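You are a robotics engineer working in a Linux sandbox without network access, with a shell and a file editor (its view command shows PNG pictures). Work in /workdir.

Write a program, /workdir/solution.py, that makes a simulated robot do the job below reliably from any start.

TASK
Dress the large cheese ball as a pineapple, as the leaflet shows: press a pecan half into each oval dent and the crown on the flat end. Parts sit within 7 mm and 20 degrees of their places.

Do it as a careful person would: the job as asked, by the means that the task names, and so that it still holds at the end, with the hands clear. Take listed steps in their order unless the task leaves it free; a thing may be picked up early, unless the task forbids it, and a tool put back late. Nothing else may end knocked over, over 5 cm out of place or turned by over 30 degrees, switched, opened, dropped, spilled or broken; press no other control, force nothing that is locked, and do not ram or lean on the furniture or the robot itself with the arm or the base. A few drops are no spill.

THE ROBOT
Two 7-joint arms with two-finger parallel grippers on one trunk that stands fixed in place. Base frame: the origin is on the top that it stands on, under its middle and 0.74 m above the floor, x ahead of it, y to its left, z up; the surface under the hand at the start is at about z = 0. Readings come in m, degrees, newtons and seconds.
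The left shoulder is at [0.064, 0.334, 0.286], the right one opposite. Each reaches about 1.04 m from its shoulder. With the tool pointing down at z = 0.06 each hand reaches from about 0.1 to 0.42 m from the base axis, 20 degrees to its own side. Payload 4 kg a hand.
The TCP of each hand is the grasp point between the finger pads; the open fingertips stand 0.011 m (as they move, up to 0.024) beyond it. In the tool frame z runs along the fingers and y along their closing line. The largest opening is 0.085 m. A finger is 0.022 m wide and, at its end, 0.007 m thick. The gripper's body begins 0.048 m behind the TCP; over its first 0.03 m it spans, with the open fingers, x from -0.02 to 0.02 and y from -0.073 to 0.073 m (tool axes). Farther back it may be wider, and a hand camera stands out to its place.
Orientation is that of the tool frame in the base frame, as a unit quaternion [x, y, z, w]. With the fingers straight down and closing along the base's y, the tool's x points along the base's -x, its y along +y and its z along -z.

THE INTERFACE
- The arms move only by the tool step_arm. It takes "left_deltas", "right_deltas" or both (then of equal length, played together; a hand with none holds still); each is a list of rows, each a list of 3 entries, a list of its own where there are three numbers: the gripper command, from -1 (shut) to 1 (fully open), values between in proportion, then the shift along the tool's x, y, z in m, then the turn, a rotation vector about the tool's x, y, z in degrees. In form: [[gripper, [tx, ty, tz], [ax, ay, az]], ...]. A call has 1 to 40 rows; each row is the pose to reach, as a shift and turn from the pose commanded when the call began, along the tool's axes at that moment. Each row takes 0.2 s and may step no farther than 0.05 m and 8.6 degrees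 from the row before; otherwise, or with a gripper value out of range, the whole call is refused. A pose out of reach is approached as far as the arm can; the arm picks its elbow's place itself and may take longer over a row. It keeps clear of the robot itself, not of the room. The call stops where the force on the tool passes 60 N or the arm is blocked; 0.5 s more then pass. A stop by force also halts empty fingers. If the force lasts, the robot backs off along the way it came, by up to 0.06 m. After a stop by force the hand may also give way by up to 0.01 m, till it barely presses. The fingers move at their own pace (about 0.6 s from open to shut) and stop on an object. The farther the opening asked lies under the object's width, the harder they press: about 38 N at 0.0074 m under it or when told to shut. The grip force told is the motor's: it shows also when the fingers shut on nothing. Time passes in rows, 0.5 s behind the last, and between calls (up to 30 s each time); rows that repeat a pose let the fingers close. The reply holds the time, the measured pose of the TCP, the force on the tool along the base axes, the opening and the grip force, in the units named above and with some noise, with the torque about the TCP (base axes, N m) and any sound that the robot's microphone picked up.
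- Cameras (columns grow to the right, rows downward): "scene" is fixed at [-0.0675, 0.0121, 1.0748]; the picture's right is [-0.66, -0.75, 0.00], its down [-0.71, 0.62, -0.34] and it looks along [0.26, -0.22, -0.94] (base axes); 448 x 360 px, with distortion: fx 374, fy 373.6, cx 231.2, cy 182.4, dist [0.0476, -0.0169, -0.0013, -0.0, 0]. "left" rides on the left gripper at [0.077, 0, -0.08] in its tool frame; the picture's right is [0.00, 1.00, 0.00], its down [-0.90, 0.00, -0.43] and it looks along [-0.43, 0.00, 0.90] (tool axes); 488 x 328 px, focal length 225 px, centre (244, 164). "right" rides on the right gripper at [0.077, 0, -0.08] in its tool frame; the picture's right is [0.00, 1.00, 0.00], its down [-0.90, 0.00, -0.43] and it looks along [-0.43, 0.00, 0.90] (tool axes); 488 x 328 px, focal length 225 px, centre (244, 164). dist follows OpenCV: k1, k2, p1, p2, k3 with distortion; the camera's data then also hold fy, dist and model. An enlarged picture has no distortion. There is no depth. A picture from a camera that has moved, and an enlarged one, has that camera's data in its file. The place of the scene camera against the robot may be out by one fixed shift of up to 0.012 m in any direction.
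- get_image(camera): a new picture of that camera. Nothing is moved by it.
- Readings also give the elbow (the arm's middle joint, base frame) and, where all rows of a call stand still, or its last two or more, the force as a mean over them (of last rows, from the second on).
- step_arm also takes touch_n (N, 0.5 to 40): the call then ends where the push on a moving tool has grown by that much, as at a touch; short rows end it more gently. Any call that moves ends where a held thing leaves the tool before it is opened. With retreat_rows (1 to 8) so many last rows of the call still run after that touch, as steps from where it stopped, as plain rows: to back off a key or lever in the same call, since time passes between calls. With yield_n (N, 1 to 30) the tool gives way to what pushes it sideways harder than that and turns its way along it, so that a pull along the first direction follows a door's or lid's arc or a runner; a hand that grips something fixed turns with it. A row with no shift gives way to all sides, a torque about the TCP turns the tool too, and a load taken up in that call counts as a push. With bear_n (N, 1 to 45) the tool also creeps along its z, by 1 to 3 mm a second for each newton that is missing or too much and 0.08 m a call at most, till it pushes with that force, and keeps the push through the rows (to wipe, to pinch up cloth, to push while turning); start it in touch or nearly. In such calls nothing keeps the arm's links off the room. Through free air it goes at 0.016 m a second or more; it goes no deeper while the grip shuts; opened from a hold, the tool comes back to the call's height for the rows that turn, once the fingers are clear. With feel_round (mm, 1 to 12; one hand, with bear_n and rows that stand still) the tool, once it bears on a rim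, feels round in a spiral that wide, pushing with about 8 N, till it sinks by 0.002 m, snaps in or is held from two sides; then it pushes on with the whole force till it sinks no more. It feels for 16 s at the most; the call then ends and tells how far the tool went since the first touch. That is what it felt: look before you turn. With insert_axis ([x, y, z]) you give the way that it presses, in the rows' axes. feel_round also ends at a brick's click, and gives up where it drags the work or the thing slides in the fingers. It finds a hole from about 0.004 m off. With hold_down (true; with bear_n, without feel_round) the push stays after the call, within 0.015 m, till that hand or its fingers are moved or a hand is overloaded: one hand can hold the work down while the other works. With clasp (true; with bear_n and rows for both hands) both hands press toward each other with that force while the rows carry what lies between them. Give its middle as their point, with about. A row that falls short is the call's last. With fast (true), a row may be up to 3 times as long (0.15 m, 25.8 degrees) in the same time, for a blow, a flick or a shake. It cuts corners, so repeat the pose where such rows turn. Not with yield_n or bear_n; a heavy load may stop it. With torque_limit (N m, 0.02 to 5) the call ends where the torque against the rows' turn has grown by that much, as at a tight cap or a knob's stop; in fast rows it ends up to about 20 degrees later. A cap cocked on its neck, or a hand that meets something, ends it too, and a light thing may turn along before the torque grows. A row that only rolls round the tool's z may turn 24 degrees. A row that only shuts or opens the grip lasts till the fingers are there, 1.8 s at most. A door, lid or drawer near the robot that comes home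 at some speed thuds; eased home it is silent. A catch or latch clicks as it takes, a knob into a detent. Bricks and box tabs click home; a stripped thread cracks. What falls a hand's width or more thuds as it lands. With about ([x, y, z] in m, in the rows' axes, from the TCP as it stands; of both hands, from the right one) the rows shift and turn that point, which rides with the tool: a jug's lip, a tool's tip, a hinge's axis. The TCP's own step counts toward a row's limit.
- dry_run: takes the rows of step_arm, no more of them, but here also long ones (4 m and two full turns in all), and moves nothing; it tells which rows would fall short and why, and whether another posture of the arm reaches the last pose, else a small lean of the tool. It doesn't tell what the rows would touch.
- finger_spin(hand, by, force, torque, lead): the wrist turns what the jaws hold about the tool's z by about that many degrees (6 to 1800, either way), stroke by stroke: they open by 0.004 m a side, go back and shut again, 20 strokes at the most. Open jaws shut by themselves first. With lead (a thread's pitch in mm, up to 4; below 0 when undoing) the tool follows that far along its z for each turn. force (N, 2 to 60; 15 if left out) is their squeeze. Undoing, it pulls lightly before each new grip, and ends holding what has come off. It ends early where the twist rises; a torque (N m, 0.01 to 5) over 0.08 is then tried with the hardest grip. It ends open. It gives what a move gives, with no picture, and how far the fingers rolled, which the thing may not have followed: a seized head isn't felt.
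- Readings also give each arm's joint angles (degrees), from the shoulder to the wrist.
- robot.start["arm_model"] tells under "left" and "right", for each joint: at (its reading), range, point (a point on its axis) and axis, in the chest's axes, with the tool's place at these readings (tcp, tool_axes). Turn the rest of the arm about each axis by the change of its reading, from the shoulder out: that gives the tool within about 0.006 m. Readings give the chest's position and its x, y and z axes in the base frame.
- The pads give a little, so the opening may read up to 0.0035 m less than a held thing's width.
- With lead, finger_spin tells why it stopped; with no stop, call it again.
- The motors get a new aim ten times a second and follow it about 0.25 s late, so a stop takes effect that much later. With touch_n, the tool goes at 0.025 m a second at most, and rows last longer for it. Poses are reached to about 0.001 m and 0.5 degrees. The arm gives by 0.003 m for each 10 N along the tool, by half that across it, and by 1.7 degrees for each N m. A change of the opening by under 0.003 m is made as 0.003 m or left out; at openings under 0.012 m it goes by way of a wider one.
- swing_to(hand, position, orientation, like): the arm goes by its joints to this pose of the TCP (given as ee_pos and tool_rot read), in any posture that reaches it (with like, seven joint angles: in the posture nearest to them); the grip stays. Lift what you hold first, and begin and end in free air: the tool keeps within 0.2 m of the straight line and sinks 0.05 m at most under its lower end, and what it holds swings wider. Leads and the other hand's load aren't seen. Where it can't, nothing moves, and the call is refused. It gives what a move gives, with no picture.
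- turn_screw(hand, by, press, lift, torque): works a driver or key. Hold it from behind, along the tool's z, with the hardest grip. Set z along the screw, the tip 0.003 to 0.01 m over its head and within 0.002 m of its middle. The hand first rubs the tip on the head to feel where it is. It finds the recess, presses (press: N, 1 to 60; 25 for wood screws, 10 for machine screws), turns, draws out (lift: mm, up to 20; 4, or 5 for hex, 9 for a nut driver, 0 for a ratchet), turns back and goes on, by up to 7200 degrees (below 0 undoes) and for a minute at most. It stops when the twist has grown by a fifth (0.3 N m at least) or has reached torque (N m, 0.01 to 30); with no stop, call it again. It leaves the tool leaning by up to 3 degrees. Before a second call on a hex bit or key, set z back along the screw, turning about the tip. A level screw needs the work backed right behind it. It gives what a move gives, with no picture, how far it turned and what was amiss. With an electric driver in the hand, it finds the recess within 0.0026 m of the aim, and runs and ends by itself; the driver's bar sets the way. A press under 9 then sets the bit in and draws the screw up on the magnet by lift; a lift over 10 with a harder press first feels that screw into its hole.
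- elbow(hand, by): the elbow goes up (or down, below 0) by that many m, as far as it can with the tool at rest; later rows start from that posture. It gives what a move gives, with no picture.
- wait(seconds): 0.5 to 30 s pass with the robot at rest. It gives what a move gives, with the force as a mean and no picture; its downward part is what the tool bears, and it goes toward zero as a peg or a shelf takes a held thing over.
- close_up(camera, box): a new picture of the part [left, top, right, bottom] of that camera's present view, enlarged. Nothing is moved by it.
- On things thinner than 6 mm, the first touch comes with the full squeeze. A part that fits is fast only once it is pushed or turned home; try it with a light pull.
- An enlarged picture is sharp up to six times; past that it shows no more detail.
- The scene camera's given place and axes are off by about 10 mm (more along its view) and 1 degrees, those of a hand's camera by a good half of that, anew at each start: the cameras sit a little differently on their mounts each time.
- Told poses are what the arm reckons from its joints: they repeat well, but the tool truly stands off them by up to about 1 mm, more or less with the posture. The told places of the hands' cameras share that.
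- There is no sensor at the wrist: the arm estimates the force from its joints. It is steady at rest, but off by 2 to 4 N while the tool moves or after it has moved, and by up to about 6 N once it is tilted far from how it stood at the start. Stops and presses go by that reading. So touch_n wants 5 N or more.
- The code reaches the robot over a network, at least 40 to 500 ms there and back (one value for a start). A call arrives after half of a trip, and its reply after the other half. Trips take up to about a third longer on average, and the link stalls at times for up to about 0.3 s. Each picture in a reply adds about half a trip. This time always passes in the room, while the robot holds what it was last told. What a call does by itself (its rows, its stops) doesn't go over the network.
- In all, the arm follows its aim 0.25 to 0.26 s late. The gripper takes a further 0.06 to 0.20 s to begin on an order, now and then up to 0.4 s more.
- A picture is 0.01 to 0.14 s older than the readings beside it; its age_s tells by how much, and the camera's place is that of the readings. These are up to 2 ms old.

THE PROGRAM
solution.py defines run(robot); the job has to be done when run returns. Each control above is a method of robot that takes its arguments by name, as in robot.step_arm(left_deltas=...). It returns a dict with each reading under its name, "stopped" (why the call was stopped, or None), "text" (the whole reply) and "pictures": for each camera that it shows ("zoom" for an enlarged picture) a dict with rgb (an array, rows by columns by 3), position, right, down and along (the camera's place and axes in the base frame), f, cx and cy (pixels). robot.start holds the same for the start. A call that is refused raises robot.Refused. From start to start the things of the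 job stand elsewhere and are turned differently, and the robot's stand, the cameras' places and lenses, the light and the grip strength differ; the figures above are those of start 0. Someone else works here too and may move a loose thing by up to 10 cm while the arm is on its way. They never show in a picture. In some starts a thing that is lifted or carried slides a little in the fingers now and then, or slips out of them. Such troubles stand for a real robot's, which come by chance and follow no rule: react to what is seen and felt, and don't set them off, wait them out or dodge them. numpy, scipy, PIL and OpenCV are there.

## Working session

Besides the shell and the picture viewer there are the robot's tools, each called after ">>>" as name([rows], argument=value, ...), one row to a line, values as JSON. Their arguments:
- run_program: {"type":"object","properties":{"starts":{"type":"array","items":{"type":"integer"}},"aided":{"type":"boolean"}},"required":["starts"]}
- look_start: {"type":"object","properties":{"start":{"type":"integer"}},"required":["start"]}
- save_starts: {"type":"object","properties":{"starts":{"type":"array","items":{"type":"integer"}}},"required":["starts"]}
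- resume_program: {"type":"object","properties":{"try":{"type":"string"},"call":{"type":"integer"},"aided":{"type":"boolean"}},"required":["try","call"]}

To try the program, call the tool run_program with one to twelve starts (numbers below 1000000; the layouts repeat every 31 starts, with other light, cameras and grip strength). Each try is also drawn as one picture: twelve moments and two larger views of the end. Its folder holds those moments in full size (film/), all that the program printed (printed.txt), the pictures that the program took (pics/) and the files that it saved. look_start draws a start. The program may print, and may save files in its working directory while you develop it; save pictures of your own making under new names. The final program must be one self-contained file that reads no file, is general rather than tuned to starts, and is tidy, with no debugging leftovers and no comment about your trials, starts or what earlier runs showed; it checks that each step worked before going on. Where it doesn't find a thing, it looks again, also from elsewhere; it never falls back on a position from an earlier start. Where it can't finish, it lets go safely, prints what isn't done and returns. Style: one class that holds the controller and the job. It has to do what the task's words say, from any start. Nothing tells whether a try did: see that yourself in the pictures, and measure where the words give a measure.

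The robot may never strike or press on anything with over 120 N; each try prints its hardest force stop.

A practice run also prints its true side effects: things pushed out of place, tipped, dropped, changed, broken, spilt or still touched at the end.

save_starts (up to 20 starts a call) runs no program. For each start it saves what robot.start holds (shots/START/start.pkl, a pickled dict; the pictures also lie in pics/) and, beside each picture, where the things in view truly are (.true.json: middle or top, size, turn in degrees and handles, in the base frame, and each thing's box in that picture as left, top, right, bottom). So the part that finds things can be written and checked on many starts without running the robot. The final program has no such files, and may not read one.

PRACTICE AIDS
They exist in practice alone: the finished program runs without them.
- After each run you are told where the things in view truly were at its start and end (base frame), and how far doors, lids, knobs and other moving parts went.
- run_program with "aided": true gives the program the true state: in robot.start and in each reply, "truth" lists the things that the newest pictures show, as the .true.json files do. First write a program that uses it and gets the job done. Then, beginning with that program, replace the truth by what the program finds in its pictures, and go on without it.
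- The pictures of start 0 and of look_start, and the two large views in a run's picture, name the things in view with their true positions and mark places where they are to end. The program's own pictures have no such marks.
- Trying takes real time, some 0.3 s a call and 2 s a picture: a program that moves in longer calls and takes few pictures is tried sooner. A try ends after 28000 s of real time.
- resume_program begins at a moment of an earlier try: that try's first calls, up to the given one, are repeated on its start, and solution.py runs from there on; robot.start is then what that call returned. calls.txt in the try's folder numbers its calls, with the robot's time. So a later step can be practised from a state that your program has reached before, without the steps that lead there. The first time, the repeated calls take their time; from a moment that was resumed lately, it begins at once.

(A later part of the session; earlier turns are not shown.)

```bash
cd /workdir && cat src/*.py | sed -n 1060,1480p
```

```text
        return sum(np.linalg.norm(point - place) < 0.018 for place in self.tried)

    def bare_spots(self, room):
        """Places well inside the table with this much bare wood all round, the nearest to the platter first."""
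        spots = GRID[::4, ::4][self.bare[::4, ::4] >= room]
        spots = spots[self.on_table(spots, 0.14) & (self.open_room(spots) > room + 0.03)]
        return sorted(spots, key=lambda spot: np.linalg.norm(spot - self.platter[0]) + 0.2 * self.tries_at(spot))

    # ------------------------------------------------------------------ measuring pecans and the crown

    def scale(self, view, point):
        """Pixels for each mm at this point."""
        return view["focal"][0] / max((point - self.eye(view)[0]) @ view["axes"][:, 2], 0.05) / 1000

    @staticmethod
    def disc(radius):
        return cv2.getStructuringElement(cv2.MORPH_ELLIPSE, (2 * int(radius) + 1,) * 2)

    def smoothed(self, mask, gaps, spikes):
        """The mask without its holes, and with gaps and spikes of up to these radii (in pixels) taken off."""
        mask = binary_fill_holes(cv2.morphologyEx(mask.astype(np.uint8), cv2.MORPH_CLOSE, self.disc(gaps)))
        return cv2.morphologyEx(mask.astype(np.uint8), cv2.MORPH_OPEN, self.disc(spikes))

    @staticmethod
    def outlines(mask):
        return [outline[:, 0] for outline in cv2.findContours(mask, cv2.RETR_EXTERNAL, cv2.CHAIN_APPROX_NONE)[0]]

    @staticmethod
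    def cut_neck(mask, outline, per_mm):
        """Cut through the patch with this outline by the shortest way from one of its notches."""
        around = cv2.GaussianBlur(mask.astype(np.float32), (0, 0), 2 * per_mm, borderType=cv2.BORDER_CONSTANT)
        hollow = around[outline[:, 1], outline[:, 0]] - 0.5
        notches = np.flatnonzero(hollow > 0.08)[:, None]
        steps, chords = np.abs(np.arange(len(outline)) - notches), outline - outline[notches]
        cost = np.linalg.norm(chords, axis=-1) / per_mm - 20 * (hollow + hollow[notches])
        cost[np.minimum(steps, len(outline) - steps) < 35 * per_mm] = np.inf
        for between in (outline[notches] + chords // part for part in (2, 4)):
            cost[mask[between[..., 1], between[..., 0]] == 0] = np.inf
        if (cost < 20).any():
            notch, other = np.unravel_index(cost.argmin(), cost.shape)
            cv2.line(mask, outline[notches[notch, 0]].tolist(), outline[other].tolist(), 0, 2)

    def nut_mask(self, view, per_mm):
        """The nut-coloured patches, those of touching pecans cut apart."""
        mask = self.smoothed(view["kinds"] == NUT, 0.8 * per_mm, 2.5 * per_mm)
        for _ in range(3):
            for outline in self.outlines(mask):
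                if cv2.contourArea(cv2.convexHull(outline)) > 600 * per_mm ** 2:
                    self.cut_neck(mask, outline, per_mm)
        return mask

    def sight(self, view, solid, near, within):
        """What an enlarged view tells of the pecan or the crown nearest to a point, or None.

        Gives the eye, the ray to its middle, the planes through the eye that touch its outline, whether it is grooved,
        and how far to which side of its middle a yellowish stem shows.
        """
        per_mm, size = self.scale(view, near), np.array(view["kinds"].shape[::-1])
        if solid is PECAN:
            mask, least, most = self.nut_mask(view, per_mm), 130, 750
        else:
            mask, least, most = self.smoothed(view["kinds"] == GREEN, per_mm, 5 * per_mm), 900, 4500
        outlines = [outline for outline in self.outlines(mask) if least < cv2.contourArea(outline) / per_mm ** 2 < most
                    and outline.min() > 0 and (outline < size - 1).all()]
        offsets = [np.linalg.norm(outline.mean(0) - self.project(view, near)) / per_mm / 1000 for outline in outlines]
        if not outlines or min(offsets) > within:
            return None
        hull = cv2.convexHull(outlines[np.argmin(offsets)])[:, 0]
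        outward = self.oval(1, 36)[:, :2]
        along = outward[:, ::-1] * [-1, 1]
        touch = outward * ((hull @ outward.T).max(0) + 0.3)[:, None] + along * (along @ hull.mean(0))[:, None]
        planes = self.unit(np.cross(self.rays(view, touch + 20 * along), self.rays(view, touch - 20 * along)))
        inside = cv2.fillConvexPoly(np.zeros(size[::-1], np.uint8), hull, 1)
        inner = cv2.erode(inside, np.ones((int(5 * per_mm),) * 2)) > 0
        light = cv2.GaussianBlur(view["light"], (0, 0), 0.4 * per_mm) * inside
        hollows = cv2.morphologyEx(light, cv2.MORPH_BLACKHAT, self.disc(2.5 * per_mm))
        middle = np.argwhere(inner)[:, ::-1].mean(0)
        yellow = np.argwhere(inner & (view["red"] > -0.32) & (view["blue"] < -0.2) & (light > 3.4))[:, ::-1]
        stem = view["axes"][:, :2] @ (yellow - middle).sum(0) / max(len(yellow), 150 * per_mm ** 2) / per_mm / 1000
        return {"eye": self.eye(view)[0], "ray": self.rays(view, middle), "planes": planes,
                "grooved": np.percentile(hollows[inner], 80) > 0.085, "stem": stem}

    def fit_solid(self, solid, sightings, first, floor=None, flat=False):
        """The pose near the first at which the solid touches the planes of all sightings, and the misfit in mm.

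        With a floor (a pose) the solid rests on its xy plane, and with flat it does so without leaning.
        """
        planes = np.array([sighting["planes"] for sighting in sightings])
        eyes = np.array([[sighting["eye"]] for sighting in sightings])

        def moved(x):
            return first[0] + x[:3] / 1000, first[1] @ Rotation.from_rotvec(x[3:] / 10).as_matrix()

        def misfit(x):
            position, axes = moved(x)
            gaps = ((position - eyes) * planes).sum(-1) + self.reach(solid, planes @ axes)
            gaps = (gaps - 0.8 * gaps.mean(1, keepdims=True)).ravel()  # an outline may be a little wide or narrow
            if floor is not None:
                normal = floor[1][:, 2]
                sunk = (position - floor[0]) @ normal - self.reach(solid, -normal @ axes)
                gaps = np.r_[gaps, [sunk] * 20, np.repeat(0.03 * flat * (normal @ axes)[:2], 20)]
            return np.r_[1000 * gaps, 0.02 * x]

        result = least_squares(misfit, np.zeros(6), loss="soft_l1", f_scale=0.5 if solid is PECAN else 2, max_nfev=30)
        return moved(result.x), np.sqrt(np.mean(result.fun[:planes[..., 0].size] ** 2))

    def crossing(self, sightings):
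        """The point nearest to all rays."""
        across = [np.eye(3) - np.outer(sighting["ray"], sighting["ray"]) for sighting in sightings]
        return np.linalg.solve(sum(across), sum(part @ sighting["eye"] for part, sighting in zip(across, sightings)))

    def outward(self, point):
        """The way straight out of the ball at this point."""
        origin, axes = self.platter
        return self.unit(axes @ (((point - origin) @ axes - BALL_CENTRE) / BALL_RADII ** 2))

    def lies_on_ball(self, point):
        return point[2] > 0.03 and self.to_ball(point) < 0.012

    def floors_under(self, point):
        """The poses of what a thing at this point may rest on: a dent, or else table, board or platter."""
        if self.lies_on_ball(point):
            return [dent for dent in map(self.on_ball, DENTS) if np.linalg.norm(dent[0] - point) < 0.018]
        if -0.019 < self.to_platter_rim(point) < 0.006:
            return []
        around = self.ground[np.linalg.norm((GRID - point)[..., :2], axis=-1) < 0.035]
        on_wood = (around == WOOD).sum() > 3 * np.isin(around, (WHITE, BLUE)).sum() + 5
        return [(level * UP, np.eye(3)) for level in ((0,) if on_wood else (0, BOARD_HEIGHT))]

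    def fit_thing(self, solid, sightings):
        """The pose of a pecan or the crown from two or more sightings, whether it rests flat, and the misfit."""
        if solid is PECAN:
            firsts = [(self.crossing(sightings), leaning @ self.turn("z", yaw) @ side) for side in (np.eye(3), FLIP)
                      for yaw in (0, 60, 120) for leaning in self.leanings(0) + self.leanings(45, 4)]
        else:
            firsts = [(self.crossing(sightings) + 0.015 * leaning[:, 2], leaning)
                      for leaning in self.leanings(0) + self.leanings(78)]

        def fit(first, floor=None, flat=False):
            pose, misfit = self.fit_solid(solid, sightings, first, floor, flat)
            facing = np.array([-sighting["ray"] @ pose[1][:, 2] for sighting in sightings])
            grooved = np.array([sighting["grooved"] for sighting in sightings])
            if solid is PECAN:
                wrong_side = np.where(grooved, facing < 0, facing > 0.5).sum()
            else:
                wrong_side = sum(sighting["stem"] @ pose[1][:, 2] > 0.005 for sighting in sightings)
            flat = flat and abs(pose[1][:, 2] @ floor[1][:, 2]) > 0.98
            odd = 0 if flat else 0.35 if floor else 0.55
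            sunk = max(0, self.reach(solid, -UP @ pose[1]) - pose[0][2]) * (solid is PECAN)
            return {"solid": solid, "pose": pose, "flat": flat, "misfit": misfit, "sightings": sightings,
                    "doubt": misfit / self.good_fit(solid) + 0.6 * wrong_side + odd + 200 * sunk}

        fits = [min(map(fit, firsts), key=lambda thing: thing["doubt"])]
        place, axes = fits[0]["pose"]
        for floor in self.floors_under(place):
            level = floor[1] @ self.turn("z", self.heading(axes[:, 0] @ floor[1]))
            fits.append(fit((place, level), floor, True))
            if solid is PECAN:
                fits += [fit((place, level @ FLIP), floor, True), fit((place, axes), floor)]
        return min(fits, key=lambda thing: thing["doubt"])

    @staticmethod
    def good_fit(solid):
        """The misfit in mm that is usual for a true pose."""
        return 0.5 if solid is PECAN else 2.5

    def inspect(self, solid, near):
        """Look at the pecan or the crown near this point from several sides; gives its fit with the views."""
        distance, radius, lean = (0.19, 0.036, 40) if solid is PECAN else (0.24, 0.075, 56)
        normal = self.unit(UP + 0.6 * self.outward(near) * (self.to_ball(near) < 0.03))
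        if solid is PECAN and self.lies_on_ball(near):  # seen at a slant, it would overlap its neighbours
            normal, lean = self.unit(UP + 3 * self.outward(near)), 32
        sightings, views, earlier, thing = [], [], [], None
        for _ in range(5):
            hand = self.look_at(near, distance, self.hands, earlier, min(35, lean - 2), normal=normal, lean=lean)
            if not hand:
                break
            earlier.append(self.aim[hand][1])
            if not sightings:
                views.append(self.photo(hand))
                self.take_note(views[-1])
                places = self.pecans if solid is PECAN else (self.crown or ())[:1]
                nearest = min(places, key=lambda place: np.linalg.norm(place - near), default=UP)
                if np.linalg.norm(nearest - near) > 0.04:
                    raise Setback("it is not where it was seen")
                near = nearest
            views.append(self.photo(hand, near, radius))
            sighting = self.sight(views[-1], solid, near, (0.4 if sightings else 0.6) * radius)
            if not sighting:
                continue
            sightings.append(sighting)
            near = sighting["eye"] + sighting["ray"] * (near[2] - sighting["eye"][2]) / sighting["ray"][2]
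            if len(sightings) > 1:
                thing = self.fit_thing(solid, sightings)
                near = thing["pose"][0]
                if thing["doubt"] < 0.9 and thing["flat"] or len(sightings) == 3:
                    break
        if thing is None or thing["misfit"] > 2.4 * self.good_fit(solid):
            raise Setback("its shape is not seen clearly")
        return dict(thing, views=views)

    # ------------------------------------------------------------------ taking and putting down

    def pecan_grip(self, yaw, pitch=0, slide=0.0, gap=0.006, side=np.eye(3), lift=0.0):
        """A grip on a pecan: the fingers turned by yaw from across it, leaning by pitch, slid sideways and lifted.

        Gives the tool's pose in the pecan's frame, and over the spot on which the pecan is put down again.
        """
        width = 2 * self.reach(PECAN, self.turn("z", yaw)[:, 1])
        axes, lower = self.turn("y", pitch) @ DOWN, np.copysign(1, pitch)
        corner = [lower * np.interp(abs(pitch), (0, 15, 30, 45, 65), (11, 4.5, 1.5, 0, -2)) / 1000 + slide, 0,
                  (0.0016 if pitch else TIP_LIFT) + lift - 0.0045]
        tcp = corner + lower * 0.011 * axes[:, 0] - self.tip_reach(width) * axes[:, 2]
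        pose = self.placed((np.zeros(3), self.turn("z", yaw)), (tcp, axes))
        cost = (np.interp(abs((yaw + 90) % 180 - 90), (0, 20, 40, 90), (0, 1, 3, 1.5)) + abs(pitch) / 15
                + 200 * abs(slide) + 300 * (0.006 - gap) + 400 * abs(lift))
        return {"pose": self.placed((np.zeros(3), side), pose), "rest": (pose[0] + 0.0055 * UP, pose[1]),
                "width": width, "squeeze": FIRM, "gap": gap, "cost": cost}

    def plain_grips(self, leaning, gaps=(0.006,)):
        """The grips in which a pecan can be pressed into a dent, the fingers turned about their ends by leaning."""
        ends, grips = (TIP_LIFT - 0.0045) * UP, []
        raised = ends + np.abs(leaning[2, :2]) @ [0.0055, 0.0045] * UP
        for yaw, gap in product((0, 180), gaps):
            grip = self.pecan_grip(0, gap=gap)
            tcp, axes = self.placed((raised, self.turn("z", yaw) @ leaning), (grip["pose"][0] - ends, grip["pose"][1]))
            grips.append(dict(grip, pose=(tcp, axes), rest=(tcp + 0.0055 * UP, axes), leaning=leaning))
        return grips

    def shifting_grips(self, pose, floor=-1.0):
        """Grips on a pecan that lies anyhow, with the fingertips as low as its surroundings and the floor allow."""
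        place, turned = pose
        level = self.upright(self.outward(place) if self.lies_on_ball(place) else UP)
        level = level @ self.turn("z", self.heading(turned[:, 0] @ level))
        skin = np.concatenate([self.oval(np.multiply(PECAN[0], share), 48) + z * UP for z, share in PECAN[1]])
        skin, up, grips = skin @ turned.T, level[:, 2], []
        bottom = (skin @ up).min()
        for yaw, pitch, gap in product(range(0, 180, 10), PITCHES, (0.006, 0.003)):
            bearing = level @ self.turn("z", yaw)
            axes = bearing @ self.turn("y", pitch) @ DOWN
            across = skin @ axes[:, 1]
            flanks = skin[across > across.max() - 0.0007], skin[across < across.min() + 0.0007]
            skew = self.angle(self.unit(flanks[0].mean(0) - flanks[1].mean(0)), axes[:, 1])
            width, reach = np.ptp(across), self.tip_reach(np.ptp(across))
            middle = (across.max() - width / 2) * axes[:, 1] - reach * axes[:, 2]
            closed, opened = (self.finger_room((middle, axes), width, room) for room in (0, gap))
            least = bottom + np.interp(abs(pitch), (0, 12), (TIP_LIFT, 0.0016)) - (closed @ up).min()
            for slide in np.arange(-6, 7)[:, None] * 0.0015 * bearing[:, 0]:
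                points = place + slide + np.r_[closed, opened]
                sunk = np.maximum(self.lowest(points), floor) - points[:, 2]
                tcp = middle + slide + max(least, sunk.max() + 1e-5) * up
                on_pads = [(flank - tcp) @ axes for flank in flanks]
                hold = min(np.minimum(0.011 - np.abs(p[:, 0]), 2 * (reach - p[:, 2])).max() for p in on_pads)
                cost = (50 * (width - 0.018) + skew / 10 + abs(pitch) / 20 + 300 * (0.006 - gap)
                        + 500 * max(0, 0.006 - hold) + 50 * np.linalg.norm(slide))
                for tool in (axes, axes @ self.turn("z", 180)) if hold > 0.002 else ():
                    grips.append({"pose": (tcp @ turned, turned.T @ tool), "width": width, "squeeze": FIRM,
                                  "rest": (tcp @ level + (0.001 - bottom) * UP, level.T @ tool), "gap": gap,
                                  "cost": cost})
        return grips

    def flipping_grips(self):
        """Taken from low on one side and let go from low on the other, a pecan tips over onto its base."""
        rest = np.array([-0.02, 0, 0.027]), self.turn("y", -50) @ DOWN
        return [dict(self.pecan_grip(yaw, 65, side=FLIP), rest=rest) for yaw in (0, 180)]

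    def edge_grips(self, pose):
        """A pecan that stands on its edge is taken by its ends and let go leaning, so that it falls onto its base."""
        way, grips = np.sign(pose[1][2, 1]), []
        for yaw, slide, gap, lift in product((90, 270), (0, 0.007, -0.007), (0.006, 0.003), (-0.004, 0)):
            grip = self.pecan_grip(yaw, 0, slide, gap, self.turn("x", -90 * way), lift)
            leaning = (0.014 + abs(slide)) * UP, self.turn("x", 35 * way)
            grips.append(dict(grip, rest=self.placed(leaning, grip["pose"])))
        return [grip for grip in grips if grip["rest"][1][2, 0] > 0]  # with the camera on the upper side

    def crown_grip(self, roll, slant, side):
        """The tool's pose in the crown's frame, with the fingertips just past the middle of the tuft."""
        return self.backed((np.zeros(3), self.turn("zyz", [roll, slant, side]) @ DOWN), 0.007)

    def crown_grips(self, pose):
        """Grips on the crown's tuft, the fingers slanted to its axis and closing about level.

        Where the slant allows it, the crown is put down standing.
        """
        grips = []
        for slant, cost in SLANTS.items():
            resting = (0.059 * UP, np.eye(3)) if slant <= 60 else ((TUFT_RADIUS + 0.003) * UP, pose[1])
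            for side in range(0, 360, 30 if pose[1][2, 2] > 0.9 else 10):
                for roll in (0, 180):
                    grip = self.crown_grip(roll, slant, side)
                    closing, pointing = (pose[1] @ grip[1])[2, 1:]
                    if abs(closing) < 0.1 and pointing < -0.45:
                        grips.append({"pose": grip, "rest": self.placed(resting, grip), "width": 2 * TUFT_RADIUS,
                                      "squeeze": FIRM, "gap": 0.012, "cost": cost, "slant": slant, "roll": roll})
        return grips

    def finger_room(self, tool, width, gap):
        """Points all through the room that the ends of the fingers need to close on a thing of this width."""
        half = width / 2 + gap
        local = np.stack(np.meshgrid(np.linspace(-0.011, 0.011, 5), np.outer([1, -1], [half, half + 0.007]),
                                     self.tip_reach(width) - np.array([0, 0.005, 0.012, 0.025])), -1)
        return (tool[0] + local.reshape(-1, 1, 3) @ tool[1].T + self.oval(min(0.4 * gap, 0.003), 6)).reshape(-1, 3)

    def lowest(self, points):
        """How low the fingers may go at these points, over the table or the platter with its raised rim."""
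        return np.interp(self.to_platter_rim(points), *PLATTER_PROFILE)

    def over_platter(self, points):
        return (points[:, 2] > self.lowest(points)).all()

    def fingers_fit(self, tool, grip, thing):
        """Whether the views show that all the room which the fingers need round the thing is empty."""
        place, points = thing["pose"][0], self.finger_room(tool, grip["width"], grip["gap"])
        margin = -0.004 if self.lies_on_ball(place) else 0.003
        closed = self.finger_room(tool, grip["width"], 0)
        if not self.over_platter(np.r_[points, closed]) or self.to_ball(points).min() < margin:
            return False
        if thing["solid"] is CROWN:
            return True
        knuckles = np.array(list(product((-0.02, 0.02), np.linspace(-1, 1, 5) * (grip["width"] / 2 + 0.015), [-0.02])))
        if self.to_ball(tool[0] + knuckles @ tool[1].T, 0.007).min() < 0.003:  # they would brush the seated pecans
            return False
        empty, raised = points[:, 2] > place[2] + 0.018, points[:, 2] > BOARD_HEIGHT + 0.0008
        for view in thing["views"]:
            kinds = self.sample(view, view["kinds"], points)
            empty |= np.isin(kinds, (WOOD, CHEESE)) | raised & ~np.isin(kinds, (UNSEEN, NUT))
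        return empty.all() and self.to_crown(points).min() > -0.002

    def way_to(self, tool, solid=PECAN):
        """From hovering over a grip down into it."""
        size = 1 if solid is PECAN else 1.4
        return [(self.backed(tool, 0.035 * size)[0] + 0.03 * size * UP, tool[1]), self.backed(tool, 0.02 * size), tool]

    def taking_plan(self, thing, grips):
        """The best plan to take the thing by one of the grips; a grip may name its hand and what it costs later on."""
        plans = []
        for grip in sorted(grips, key=lambda grip: grip["cost"]):
            if plans and grip["cost"] > plans[0]["grip"]["cost"] + 1.1:
                break
            tool = self.placed(thing["pose"], grip["pose"])
            if "views" in thing and not self.fingers_fit(tool, grip, thing):
                continue
            for hand in [grip["hand"]] if "hand" in grip else self.hands:
                plan = self.plan(hand, self.way_to(tool, thing["solid"]), grip["width"] + 2 * grip["gap"])
                if plan:
                    cost = plan["cost"] + 2 * grip["cost"] + grip.get("later", 0) + 1.5 * (hand != self.active)
                    plans.append(dict(plan, grip=grip, cost=cost))
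        return self.cheapest(plans)

    def confirm(self, hand, thing):
        """Make sure from hovering that the thing still lies there; gives its pose, measured more closely."""
        place, axes = thing["pose"]
        if thing["solid"] is PECAN:
            sighting = self.sight(self.photo(hand, place, 0.028), PECAN, place, 0.014)
            if sighting and np.linalg.norm(np.cross(sighting["ray"], place - sighting["eye"])) < 0.003:
                closer, turned = self.fit_thing(PECAN, thing["sightings"] + [sighting])["pose"]
                turned = turned @ self.turn("z", 180 * (turned[:, 0] @ axes[:, 0] < 0))
                return (closer, turned) if self.twist(turned, axes) < 12 else (place, axes)
        view = self.photo(hand)
        if thing["solid"] is CROWN and self.crown_shows(view) > 0.7:
            return place, axes
        self.take_note(view)
        raise Setback("it is not under the hand")

    def take(self, plan, thing, for_ball=False):
        """Hover, make sure that the thing still lies there, close the fingers on it and lift it."""
        hand, grip, solid = plan["hand"], plan["grip"], thing["solid"]
        self.set_opening(hand, grip["width"] + 2 * grip["gap"] - SPLAY)
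        self.go(plan)
        pose = self.confirm(hand, thing)
        hover, above, tool = self.way_to(self.placed(pose, grip["pose"]), solid)
        if plan["gap"] > 0.015:
            self.glide(hand, above)
        elif not self.feel_to(hand, above):
            raise Setback("the hand met something")
        if not self.feel_to(hand, tool):
            raise Setback("the fingers met something")
        self.grasp(hand, grip)
        self.held = {"hand": hand, "grip": grip, "solid": solid, "tries": 3 * for_ball}
        if solid is PECAN:
            self.forget_pecan(pose[0])
        else:
            self.crown = None
        self.glide(hand, above, hover, within=0.006)

    def holds(self, solid):
        """Whether the hand holds such a thing, ready for the ball; any other is put down."""
        if self.held and (self.held["solid"] is not solid or not self.held["tries"]):
            self.put_down()
        if self.held:
            self.held["tries"] -= 1
        return bool(self.held)

    def putting_plan(self, room, usable):
        """A plan to put the held thing down where there is this much room and the spot is usable, or None."""
        hand, grip = self.held["hand"], self.held["grip"]
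        for place in self.bare_spots(room)[:60]:
            plans = []
            for spot in [(place, self.turn("z", yaw)) for yaw in range(0, 360, 45)]:
                poses = self.way_to(self.placed(spot, grip["rest"]), self.held["solid"])
                plan = self.plan(hand, poses, grip["width"] + 0.012)
                if plan:
                    plans.append(dict(plan, spot=spot))
            for plan in sorted(plans, key=lambda plan: plan["cost"]):
                if usable(plan["spot"]):
                    return plan
        return None

    def put_down(self, usable=lambda spot: True):
        """Lay the held thing on a bare spot, one that is usable if there is any."""
        hand, grip, solid = self.held["hand"], self.held["grip"], self.held["solid"]
        plan = (self.putting_plan(0.065, usable) or self.putting_plan(0.04, usable)
                or self.putting_plan(0.03, lambda spot: True))
        if not plan:
            self.look_further()
            raise Setback("there is no bare spot within reach")
        (hover, above, tool), place = plan["poses"], plan["spot"][0]
        self.tried.append(place)
        self.go(plan)
        self.glide(hand, above)
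        self.feel_to(hand, tool)
```

```bash
cd /workdir && cat src/*.py | sed -n 1480,1995p
```

```text
        self.feel_to(hand, tool)
        self.tried.pop()
        self.held = None
        self.map_ground(place, 0.015, ELSE)
        if solid is PECAN:
            self.pecans.append(place + 0.006 * UP)
        else:
            self.crown = place + 0.06 * UP, np.eye(3)
        self.set_opening(hand, grip["width"] + (0.006 if solid is PECAN else 0.02))
        self.withdraw(hand, above, hover)

    # ------------------------------------------------------------------ the pecans

    def seating_plan(self, hand, index):
        """A plan to hold a pecan into a dent; the fingers lean off its normal only where the arm needs that."""
        place, axes = self.pecan_place(index)
        if index in STEEP:  # a little downhill, so that the upper finger keeps off the next row
            place = place - np.copysign(0.0015, axes[2, 1]) * axes[:, 1]
        leans = [(cost, self.turn("xy", lean)) for cost, *lean in LEANS]
        plans = []
        for cost, leaning in [(0, self.held["grip"]["leaning"])] if self.held else leans:
            if any(plan["awkward"] < cost for plan in plans):
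                break
            for grip in self.plain_grips(leaning):
                tool = self.placed((place, axes), grip["pose"])
                above = self.backed(tool, 0.018)
                plan = self.plan(hand, [(self.backed(tool, 0.028)[0] + 0.026 * UP, tool[1]), above, tool], 0.022)
                if plan:
                    awkward = cost + 150 * max(0, 0.016 - plan["gap"])
                    plans.append(dict(plan, leaning=leaning, awkward=awkward, cost=plan["cost"] + 2 * awkward))
        return self.cheapest(plans)

    def seating_plans(self, index):
        """The plans of the hands that are about equally fit for this dent."""
        plans = [plan for plan in (self.seating_plan(hand, index) for hand in self.hands) if plan]
        if not plans:
            raise Setback("the dent is out of reach")
        return [plan for plan in plans if plan["awkward"] < min(other["awkward"] for other in plans) + 0.7]

    def seating_grips(self, plans, gaps=(0.006,)):
        return [dict(grip, hand=plan["hand"], later=3 * plan["awkward"])
                for plan in plans for grip in self.plain_grips(plan["leaning"], gaps)]

    def look_at_flank(self, side):
        """Take note of what lies on the ball's left (1) or right (-1)."""
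        place, axes = self.on_ball((-45, 30 * side, 50, 0, -25 * side))
        hand = self.look_at(place, 0.2, self.hands, normal=axes[:, 2], lean=24)
        if hand:
            self.take_note(self.photo(hand))

    def choose_pecan(self, index, hands):
        """The loose pecan to try next: one that blocks the dent, then fallen ones, then those far from the platter."""
        def order(pecan):
            if self.to_platter_rim(pecan) < 0:
                off, nearest = self.nearest_dent(pecan)
                blocking = np.linalg.norm(pecan - self.pecan_place(index)[0]) < 0.024
                return self.tries_at(pecan) + (2 if off < 0.008 and nearest != index else -5 if blocking else -2)
            reaching = [hand for hand in hands if np.linalg.norm(pecan - self.chain[hand]["point"][1]) < 0.7]
            return (self.tries_at(pecan) + 0.7 * (not reaching) + 0.15 * (self.active not in reaching)
                    - 0.5 * np.linalg.norm(pecan - self.platter[0]))

        def fewest_tries():
            return min(map(self.tries_at, self.pecans), default=4)

        for side in (1, -1):
            if self.filled and not self.pecans:
                self.look_at_flank(side)
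        patience = 2 if len(self.pecans) + len(self.filled) >= len(DENTS) else 0
        while fewest_tries() > patience and self.look_further():
            pass
        if fewest_tries() in (4, 9):
            self.ground[:] = UNSEEN
            while fewest_tries() > 2 and self.look_further(0.28):
                pass
        if not self.pecans:
            raise Setback("no loose pecan is seen")
        return min(self.pecans, key=order)

    def dragging_way(self, pecan, out, fallen):
        """The way in which a pecan finds most room; one that has fallen can only go along the foot of the ball."""
        place = pecan["pose"][0]

        def hindrance(way):
            ahead = place + np.linspace(0.018, 0.04, 12)[:, None] * way
            kinds = np.array([self.sample(view, view["kinds"], ahead) for view in pecan["views"]])
            chance = self.random.uniform(0, 0.1 * self.tries_at(place))
            if fallen:
                widening = way @ (place - self.platter[0] - self.platter[1] @ BALL_CENTRE)
                return np.mean(kinds == NUT) - 2 * widening + chance
            room = min(self.open_room(ahead[-1]), self.to_platter_rim(ahead[-1]), 0.15)
            return np.mean(kinds != WOOD) - 10 * room + chance

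        return min((self.turn("z", side) @ out for side in ((90, 270) if fallen else range(0, 360, 45))), key=hindrance)

    def drag_pecan(self, pecan):
        """Draw a pecan aside with the shut fingertips, away from what lies against it."""
        place, axes = pecan["pose"]
        out, fallen = self.unit(self.outward(place) * [1, 1, 0]), self.to_platter_rim(place) < 0
        way = self.dragging_way(pecan, out, fallen)
        start = place + self.reach(PECAN, UP @ axes) * UP + max(0, 0.0165 - self.to_ball(place)) * out
        end = start + 0.025 * way
        end += fallen * max(-0.004, self.to_ball(start) - self.to_ball(end)) * out
        plans = []
        leanings = [leaning for leaning in self.leanings(0) + self.leanings(14) if fallen * leaning[:, 2] @ out >= 0]
        for hand, roll, leaning in product(self.hands, (90, -90), leanings):
            tool = leaning @ self.turn("z", self.heading(way) + roll) @ DOWN
            first, last = (self.backed((point, tool), self.tip_reach(0)) for point in (start, end))
            plan = self.plan(hand, self.way_to(first) + self.way_to(last)[::-1], 0)
            plans.append(plan and dict(plan, cost=plan["cost"] + self.angle(leaning[:, 2], UP) / 10))
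        plan = self.cheapest(plans)
        if not plan:
            raise Setback("the pecan is out of reach")
        hand, (_, above, first, _, *away) = plan["hand"], plan["poses"]
        self.set_opening(hand, 0)
        self.go(plan)
        self.glide(hand, above)
        self.press(hand, first, UP, PECAN_STEPS, 3, 0.002)
        self.glide(hand, (self.aim[hand][0] + end - start, first[1]), step=0.003, within=0.012)
        self.withdraw(hand, *away)
        self.set_opening(hand, 0.03)
        self.forget_pecan(place)
        self.pecans.append(place + end - start)

    def free_pecan(self, pecan):
        """Make room for the fingers at a pecan that no grip fits; one on the table first waits for the others."""
        place, axes = pecan["pose"]
        fallen = self.to_platter_rim(place) < 0 and not self.lies_on_ball(place)
        off, index = self.nearest_dent(place)
        if off < 0.022 and index not in self.filled and abs(axes[:, 2] @ self.pecan_place(index)[1][:, 2]) > 0.9:
            self.go_and_press(index, pecan["pose"])
        elif self.to_crown(place + 0.05 * UP) < 0.1 and self.tries_at(place) > 3 * self.crowned + fallen:
            self.crowned = False
            self.shift_crown(self.measure_crown(), self.crowning_ways())
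        elif fallen or self.tries_at(place) > 1 and not self.lies_on_ball(place):
            self.drag_pecan(pecan)
        else:
            raise Setback("no grip fits the pecan")

    def shift_pecan(self, pecan, plans):
        """Turn a pecan over, or lay it flat where it can be taken for one of these seating plans."""
        pose = pecan["pose"]
        upside_down = pose[1][2, 2] < 0
        if abs(pose[1][2, 1]) > 0.85:
            plan = self.taking_plan(pecan, self.edge_grips(pose))
        else:
            plan = upside_down and pecan["flat"] and self.taking_plan(pecan, self.flipping_grips())
        side = FLIP if upside_down and not plan else np.eye(3)
        plan = (plan or self.taking_plan(pecan, self.shifting_grips(pose))
                or self.taking_plan(pecan, self.shifting_grips(pose, BOARD_HEIGHT + 0.0009)))
        if not plan:
            return self.free_pecan(pecan)
        self.take(plan, pecan)
        grips = self.flipping_grips() if side is FLIP else self.seating_grips(plans)
        self.put_down(lambda spot: self.taking_plan({"solid": PECAN, "pose": self.placed(spot, (0.0045 * UP, side))},
                                                    grips))

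    def pecan_place(self, index):
        return self.backed(self.on_ball(DENTS[index]), -0.0045)

    def nearest_dent(self, point):
        """How far a point is from the nearest place for a pecan, and which dent that is."""
        return min((np.linalg.norm(point - self.pecan_place(index)[0]), index) for index in range(len(DENTS)))

    def is_seated(self, pose, index):
        """Whether a pecan at this pose lies well within what is allowed."""
        place, axes = self.pecan_place(index)
        turned = min(self.twist(pose[1], axes @ self.turn("z", yaw)) for yaw in (0, 180))
        return np.linalg.norm(pose[0] - place) < 0.0052 and turned < 13

    def press_home(self, plan, index, pecan):
        """From hovering, press on the pecan at a dent with the shut fingertips, and check that it stays.

        One that has crept out of the dent is slid back under them.
        """
        hand, (hover, _, (_, axes)) = plan["hand"], plan["poses"]
        floor, dent = self.on_ball(DENTS[index])
        normal = dent[:, 2]
        top = pecan[0] + self.reach(PECAN, normal @ pecan[1]) * normal
        self.set_opening(hand, 0)
        height = self.press(hand, self.backed((top, axes), self.tip_reach(0)), normal, PECAN_STEPS[1:], 4, 0.0025)
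        if not self.is_seated(pecan, index):
            self.touched = True
            self.glide(hand, (self.aim[hand][0] + floor + 0.009 * normal - top, axes), step=0.001, within=0.012)
        self.glide(hand, (self.aim[hand][0] + 0.008 * normal, axes), step=0.002, rest=0, within=0.012)
        self.withdraw(hand, hover)
        self.set_opening(hand, 0.03)
        if height is None or height > PROUD or not self.pecan_in(hand, index):
            raise Setback("the pecan is not home in its dent")
        self.filled.add(index)
        self.forget_pecan(pecan[0])

    def go_and_press(self, index, pecan):
        plan = self.cheapest(self.seating_plans(index))
        self.go(plan)
        self.press_home(plan, index, pecan)

    def pecan_in(self, hand, index):
        """The pose of the pecan that the hand's camera sees well seated in a dent, dome up, or None."""
        dent, place = self.on_ball(DENTS[index]), self.pecan_place(index)
        sighting = self.sight(self.photo(hand, place[0], 0.028), PECAN, place[0], 0.012)
        if not sighting or not sighting["grooved"]:
            return None
        pose, misfit = self.fit_solid(PECAN, [sighting], place, dent, True)
        return pose if misfit < 0.9 and self.is_seated(pose, index) else None

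    def hover_at_ball(self, planner):
        """Go to the first pose of a plan; if the platter has moved, measure it and plan anew. Gives plan and view."""
        for again in (False, True):
            plan = planner()
            if not plan:
                raise Setback("that place on the ball is out of reach")
            self.go(plan)
            view = self.photo(plan["hand"])
            if again or self.platter_stands(view):
                return plan, view
            self.locate_platter()

    def dent_is_free(self, view, index):
        """Whether no pecan shows in the part of a dent that the held one does not hide."""
        (middle, axes), eye = self.on_ball(DENTS[index]), self.eye(view)[0]
        floor = middle + np.mgrid[-12:13:3, -12:13:3, 4:5].reshape(3, -1).T @ axes.T / 1000
        held = self.backed(self.pose(view["camera"]), -0.021)[0]
        floor = floor[np.linalg.norm(np.cross(self.unit(floor - eye), held - eye), axis=1) > 0.018]
        return (self.sample(view, view["kinds"], floor) == NUT).sum() < 4

    def blocked(self, index):
        """The setback at a dent in which something lies: that is to be looked at once the hand is empty."""
        self.held["tries"] = 0
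        self.pecans.append(self.pecan_place(index)[0])
        return Setback("something lies in the dent")

    def pecan_between_fingers(self, hand, index):
        """Where the pecan at a dent shows, in the dent's frame."""
        place, axes = self.pecan_place(index)
        sighting = self.sight(self.photo(hand, place, 0.028), PECAN, place, 0.012)
        if not sighting:
            raise Setback("no pecan shows between the fingers")
        eye, ray = (sighting["eye"] - place) @ axes, sighting["ray"] @ axes
        return eye - ray * eye[2] / ray[2]

    def lay_in(self, hand, index, tool, force):
        """Press the held pecan into its dent and open the fingers a little; tells whether it stays there.

        If it does not stick it slides onto the lower finger; then it is gripped again.
        """
        axes, held = self.on_ball(DENTS[index])[1], self.held
        steps = PECAN_STEPS[:-2] if index in LEVEL else PECAN_STEPS  # keeps the fingers off the ball if the pecan slips
        if (self.press(hand, tool, axes[:, 2], steps, force, 0.0008 + 0.0003 * force) or 0) > PROUD:
            raise self.blocked(index)
        touching, before = self.pose(hand)[0], self.pecan_between_fingers(hand, index)
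        self.held = None
        self.glide(hand, opening=self.state[hand + "_grip_width"] + 0.004, rest=8, within=0.012)
        along, across, _ = self.pecan_between_fingers(hand, index) - before
        if index in STEEP and 0.0004 < -across * np.sign(axes[2, 1]) < 0.0009:  # it may lean on the lower finger
            self.glide(hand, (self.aim[hand][0] + np.copysign(0.001, across) * axes[:, 1], tool[1]), rest=4,
                       within=0.012)
            along, across, _ = self.pecan_between_fingers(hand, index) - before
        if abs(across) < 0.0009 and abs(along) < 0.002:
            return True
        self.glide(hand, (touching - 0.0003 * axes[:, 2], tool[1]), rest=2, within=0.012)
        self.grasp(hand, held["grip"])
        self.held = held
        self.glide(hand, (tool[0] + PECAN_STEPS[0] * axes[:, 2], tool[1]), step=0.003, rest=0, within=0.012)
        return False

    def seat_pecan(self, index):
        """Lay the held pecan into its dent, let go and press it home."""
        hand = self.held["hand"]
        plan, view = self.hover_at_ball(lambda: self.seating_plan(hand, index))
        if not self.dent_is_free(view, index):
            raise self.blocked(index)
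        hover, above, tool = plan["poses"]
        self.touched = True
        self.glide(hand, above, rest=0, within=0.012)
        if not any(self.lay_in(hand, index, tool, force) for force in (2.5, 2.5, 2)):
            self.held["tries"] = 0
            raise Setback("the pecan does not stick")
        self.glide(hand, self.backed(self.aim[hand], 0.009), step=0.003, rest=0, within=0.012)
        self.withdraw(hand, above, hover)
        pecan = self.pecan_in(hand, index)
        if not pecan:
            raise Setback("the pecan does not lie well in its dent")
        self.press_home(plan, index, pecan)

    def fill_dent(self, index):
        """One try to fill a dent; it may end with a pecan only brought into a better place."""
        if self.holds(PECAN):
            return self.seat_pecan(index)
        plans = self.seating_plans(index)
        self.tried.append(self.choose_pecan(index, [plan["hand"] for plan in plans]))
        under_leaves = not self.crowned and self.to_crown(self.tried[-1] + 0.05 * UP) < 0.08
        if under_leaves and self.tries_at(self.tried[-1]) % 3 == 0:
            return self.shift_crown(self.measure_crown(), self.crowning_ways())
        pecan = self.inspect(PECAN, self.tried[-1])
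        place = self.tried[-1] = pecan["pose"][0]
        if any(self.is_seated(pecan["pose"], other) for other in self.filled):
            return self.forget_pecan(place)
        if self.is_seated(pecan["pose"], index):
            return self.go_and_press(index, pecan["pose"])
        ready = pecan["flat"] and pecan["pose"][1][2, 2] > 0
        plan = ready and self.taking_plan(pecan, self.seating_grips(plans, (0.006, 0.0035, 0.002)))
        if plan:
            self.take(plan, pecan, for_ball=True)
            self.seat_pecan(index)
        elif (not ready or self.to_platter_rim(place) < 0 or self.tries_at(place) > 1
              or all(map(self.tries_at, self.pecans))):
            self.shift_pecan(pecan, plans)

    def check_pecan(self, index):
        """Hover over a filled dent and measure its pecan; gives the plan to reach it, and its pose."""
        self.holds(None)
        hand = min(self.seating_plans(index), key=lambda plan: plan["cost"] + 3 * (plan["hand"] != self.active))["hand"]
        self.set_opening(hand, 0.03)
        plan, _ = self.hover_at_ball(lambda: self.seating_plan(hand, index))
        pecan = self.pecan_in(hand, index)
        if not pecan:
            self.filled.discard(index)
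            raise Setback("a pecan has left its place")
        return plan, pecan

    def firm_up(self, index):
        """Press a seated pecan once more, since the fingers may have loosened it while laying its neighbours."""
        plan, pecan = self.check_pecan(index)
        self.filled.discard(index)
        self.press_home(plan, index, pecan)

    # ------------------------------------------------------------------ the crown

    def crowning_plan(self, hand, slant, roll):
        """A plan to hold the crown onto the flat end in this grip, and to draw the open fingers back."""
        seat, plans = self.on_ball(SEAT), []
        normal = seat[1][:, 2]
        for side in (180, 165, 195, 150, 210, 130, 230):
            tool = _, axes = self.placed(self.backed(seat, -0.059), self.crown_grip(roll, slant, side))
            before = tool[0] + 0.015 * normal, axes
            poses = [(before[0] + 0.02 * normal + 0.03 * UP, axes), before, tool, before, self.backed(before, 0.065)]
            plan = self.over_platter(self.finger_room(tool, 2 * TUFT_RADIUS, 0.008)) and self.plan(hand, poses, 0.07)
            if plan:
                plans.append(dict(plan, cost=plan["cost"] + abs(side - 180) / 50))
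        return self.cheapest(plans)

    def crowning_ways(self):
        """What crowning costs for each hand, slant and roll in which it can be done."""
        plans = {way: self.crowning_plan(*way) for way in product(self.hands, SLANTS, (0, 180))}
        return {way: 0.5 * plan["cost"] for way, plan in plans.items() if plan}

    def crown_taking_plan(self, crown, ways):
        """A plan to take the crown for one of these ways; lightly, since it sticks best where it can align itself."""
        return self.taking_plan(crown, [dict(grip, hand=hand, later=ways[hand, slant, roll], squeeze=LIGHT)
                                        for grip in self.crown_grips(crown["pose"]) for hand, slant, roll in ways
                                        if (slant, roll) == (grip["slant"], grip["roll"])])

    def shift_crown(self, crown, ways):
        """Bring the crown to a free spot from which it can be taken to the ball in one of these ways."""
        plan = self.taking_plan(crown, self.crown_grips(crown["pose"]))
        if not plan:
            raise Setback("no grip fits the crown")
        self.take(plan, crown)
        resting = (0.06 * UP, np.eye(3)) if plan["grip"]["slant"] <= 60 else (TUFT_RADIUS * UP, crown["pose"][1])
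        self.put_down(lambda spot: all(np.linalg.norm(spot[0] - pecan) > 0.12 for pecan in self.pecans)
                      and self.crown_taking_plan({"solid": CROWN, "pose": self.placed(spot, resting)}, ways))
        self.crown_shifts += 1

    def measure_crown(self):
        """Inspect the crown, after a search if its place is not known."""
        for distance in (0.42, 0.34):
            if self.crown is None:
                self.note_crown(self.photo("scene"))
            while self.crown is None and self.look_further(distance):
                pass
            if self.crown:
                crown = self.inspect(CROWN, self.crown[0])
                self.crown = crown["pose"]
                return crown
            self.ground[:] = UNSEEN
        raise Setback("the crown is not seen")

    def crown_error(self):
        """How far the crown is from the middle of the flat end; infinite unless it stands on that."""
        seat = self.on_ball(SEAT)
        offset = (self.backed(self.crown, 0.012)[0] - seat[0]) @ seat[1]
        on_seat = abs(offset[2] - 0.047) < 0.008 and self.angle(self.crown[1][:, 2], seat[1][:, 2]) < 15
        return np.linalg.norm(offset[:2]) if on_seat else np.inf

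    def press_crown(self):
        """Press the held crown onto the flat end, and keep pushing while the fingers open."""
        hand, grip = self.held["hand"], self.held["grip"]
        plan, _ = self.hover_at_ball(lambda: self.crowning_plan(hand, grip["slant"], grip["roll"]))
        _, before, tool, _, clear = plan["poses"]
        seat = self.on_ball(SEAT)
        normal = seat[1][:, 2]
        self.touched, self.crown_shifts = True, 0
        self.glide(hand, before)
        self.press(hand, tool, normal, CROWN_STEPS, 3)
        self.held, self.crown = None, (seat[0] + 0.059 * normal, seat[1])
        further = self.aim[hand][0] - 0.001 * normal, tool[1]
        self.glide(hand, further, opening=0.07, step=0.001, rest=3, within=0.012)
        self.glide(hand, before, step=0.003, within=0.012)
        self.withdraw(hand, clear)

    def put_on_crown(self, tries):
        """One try to put the crown on; it counts once the crown is seen to stay there.

        A crown that has fallen or sits askew is first stood on the table, where it can be measured and gripped well.
        """
        if self.holds(CROWN):
            return self.press_crown()
        crown, allowed = self.measure_crown(), min(0.005 + 0.0002 * tries, 0.006)
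        if self.crown_error() < 0.015:
            self.locate_platter()
            self.crown = crown["pose"]
        if self.crown_error() <= allowed:
            self.crowned = True
            return
        ways = self.crowning_ways()
        plan = (crown["flat"] or self.crown_shifts > 1) and self.crown_taking_plan(crown, ways)
        if plan:
            self.take(plan, crown, for_ball=True)
            self.press_crown()
        else:
            self.shift_crown(crown, ways)

    # ------------------------------------------------------------------ the job

    def has_time(self):
        return self.state["t"] < min(self.deadline, TIME_FOR_JOB)

    def get_bearings(self):
        views = [self.as_view(camera, picture) for camera, picture in self.robot.start["pictures"].items()]
        self.find_leaflet(views)
        self.find_platter(views)
        for view in views:
            if view["camera"] in HANDS:
                self.take_note(view)
            self.note_crown(view)
        while self.crown is None and self.look_further(0.42):
            pass

    def recover(self):
        """After a setback: get clear of the work and, if the hand was at the platter, look that over."""
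        hand = self.active
        pose = self.aim[hand] = self.pose(hand)
        if self.to_low_things(self.backed(pose, -0.02)[0]) < 0.025:
            if not self.held and self.is_holding(hand):
                self.set_opening(hand, min(self.state[hand + "_grip_width"] + 0.007, FULL_OPENING))
            self.withdraw(hand, *self.way_to(pose)[1::-1])
        if self.calibrated and self.to_platter_rim(pose[0]) < 0.04 and self.has_time():
            self.locate_platter()

    def attempt(self, step, *arguments):
        """Run a step and give its result; after a setback, make ready for the next one."""
        for action in (lambda: step(*arguments), self.recover, self.recover, self.recover):
            try:
                return action()
            except (Setback, ValueError, self.robot.Refused) as setback:
                print(f"Setback: {setback}.")

    def fill_dents(self):
        for index in range(len(DENTS)):
            for _ in range(15):
                if index not in self.filled and self.has_time():
                    self.attempt(self.fill_dent, index)

    def firm_all(self):
        self.touched = False
        for index in sorted(self.filled):
            self.attempt(self.firm_up, index)

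    def look_over(self):
        """Measure all pecans without touching them; tells whether all are seated."""
        return sum(bool(self.attempt(self.check_pecan, index)) for index in sorted(self.filled)) == len(DENTS)

    def crown_ball(self):
        self.deadline = self.state["t"] + TIME_FOR_CROWN
        self.crowned &= not self.has_time()  # it is looked at anew while there is time
        for tries in range(20):
            if not self.crowned and self.has_time():
                self.attempt(self.put_on_crown, tries)
        self.deadline = self.state["t"] + TIME_FOR_REPAIRS

    def finish(self):
        """Empty the hand, take it away and tell what is not done."""
        for _ in range(3):
            self.attempt(self.holds, None)
        self.attempt(self.park, self.active)
        empty = [index + 1 for index in range(len(DENTS)) if index not in self.filled]
        if empty:
            print(f"Not done: no pecan sits in dents {empty}.")
        if not self.crowned:
            print("Not done: the crown does not sit on the flat end.")

    def dress(self):
        self.get_bearings()
        for _ in range(3):
            if not self.calibrated or len(self.hands) < 2:
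                self.attempt(self.calibrate)
        self.fill_dents()
        self.firm_all()
        for _ in range(10):
            self.fill_dents()
            self.crown_ball()
            if self.touched and self.state["t"] < TIME_FOR_FIRMING:
                self.firm_all()
            elif self.look_over() and self.crowned or self.state["t"] > TIME_FOR_JOB:
                break
        self.finish()


def run(robot):
    PineappleDresser(robot).dress()
```

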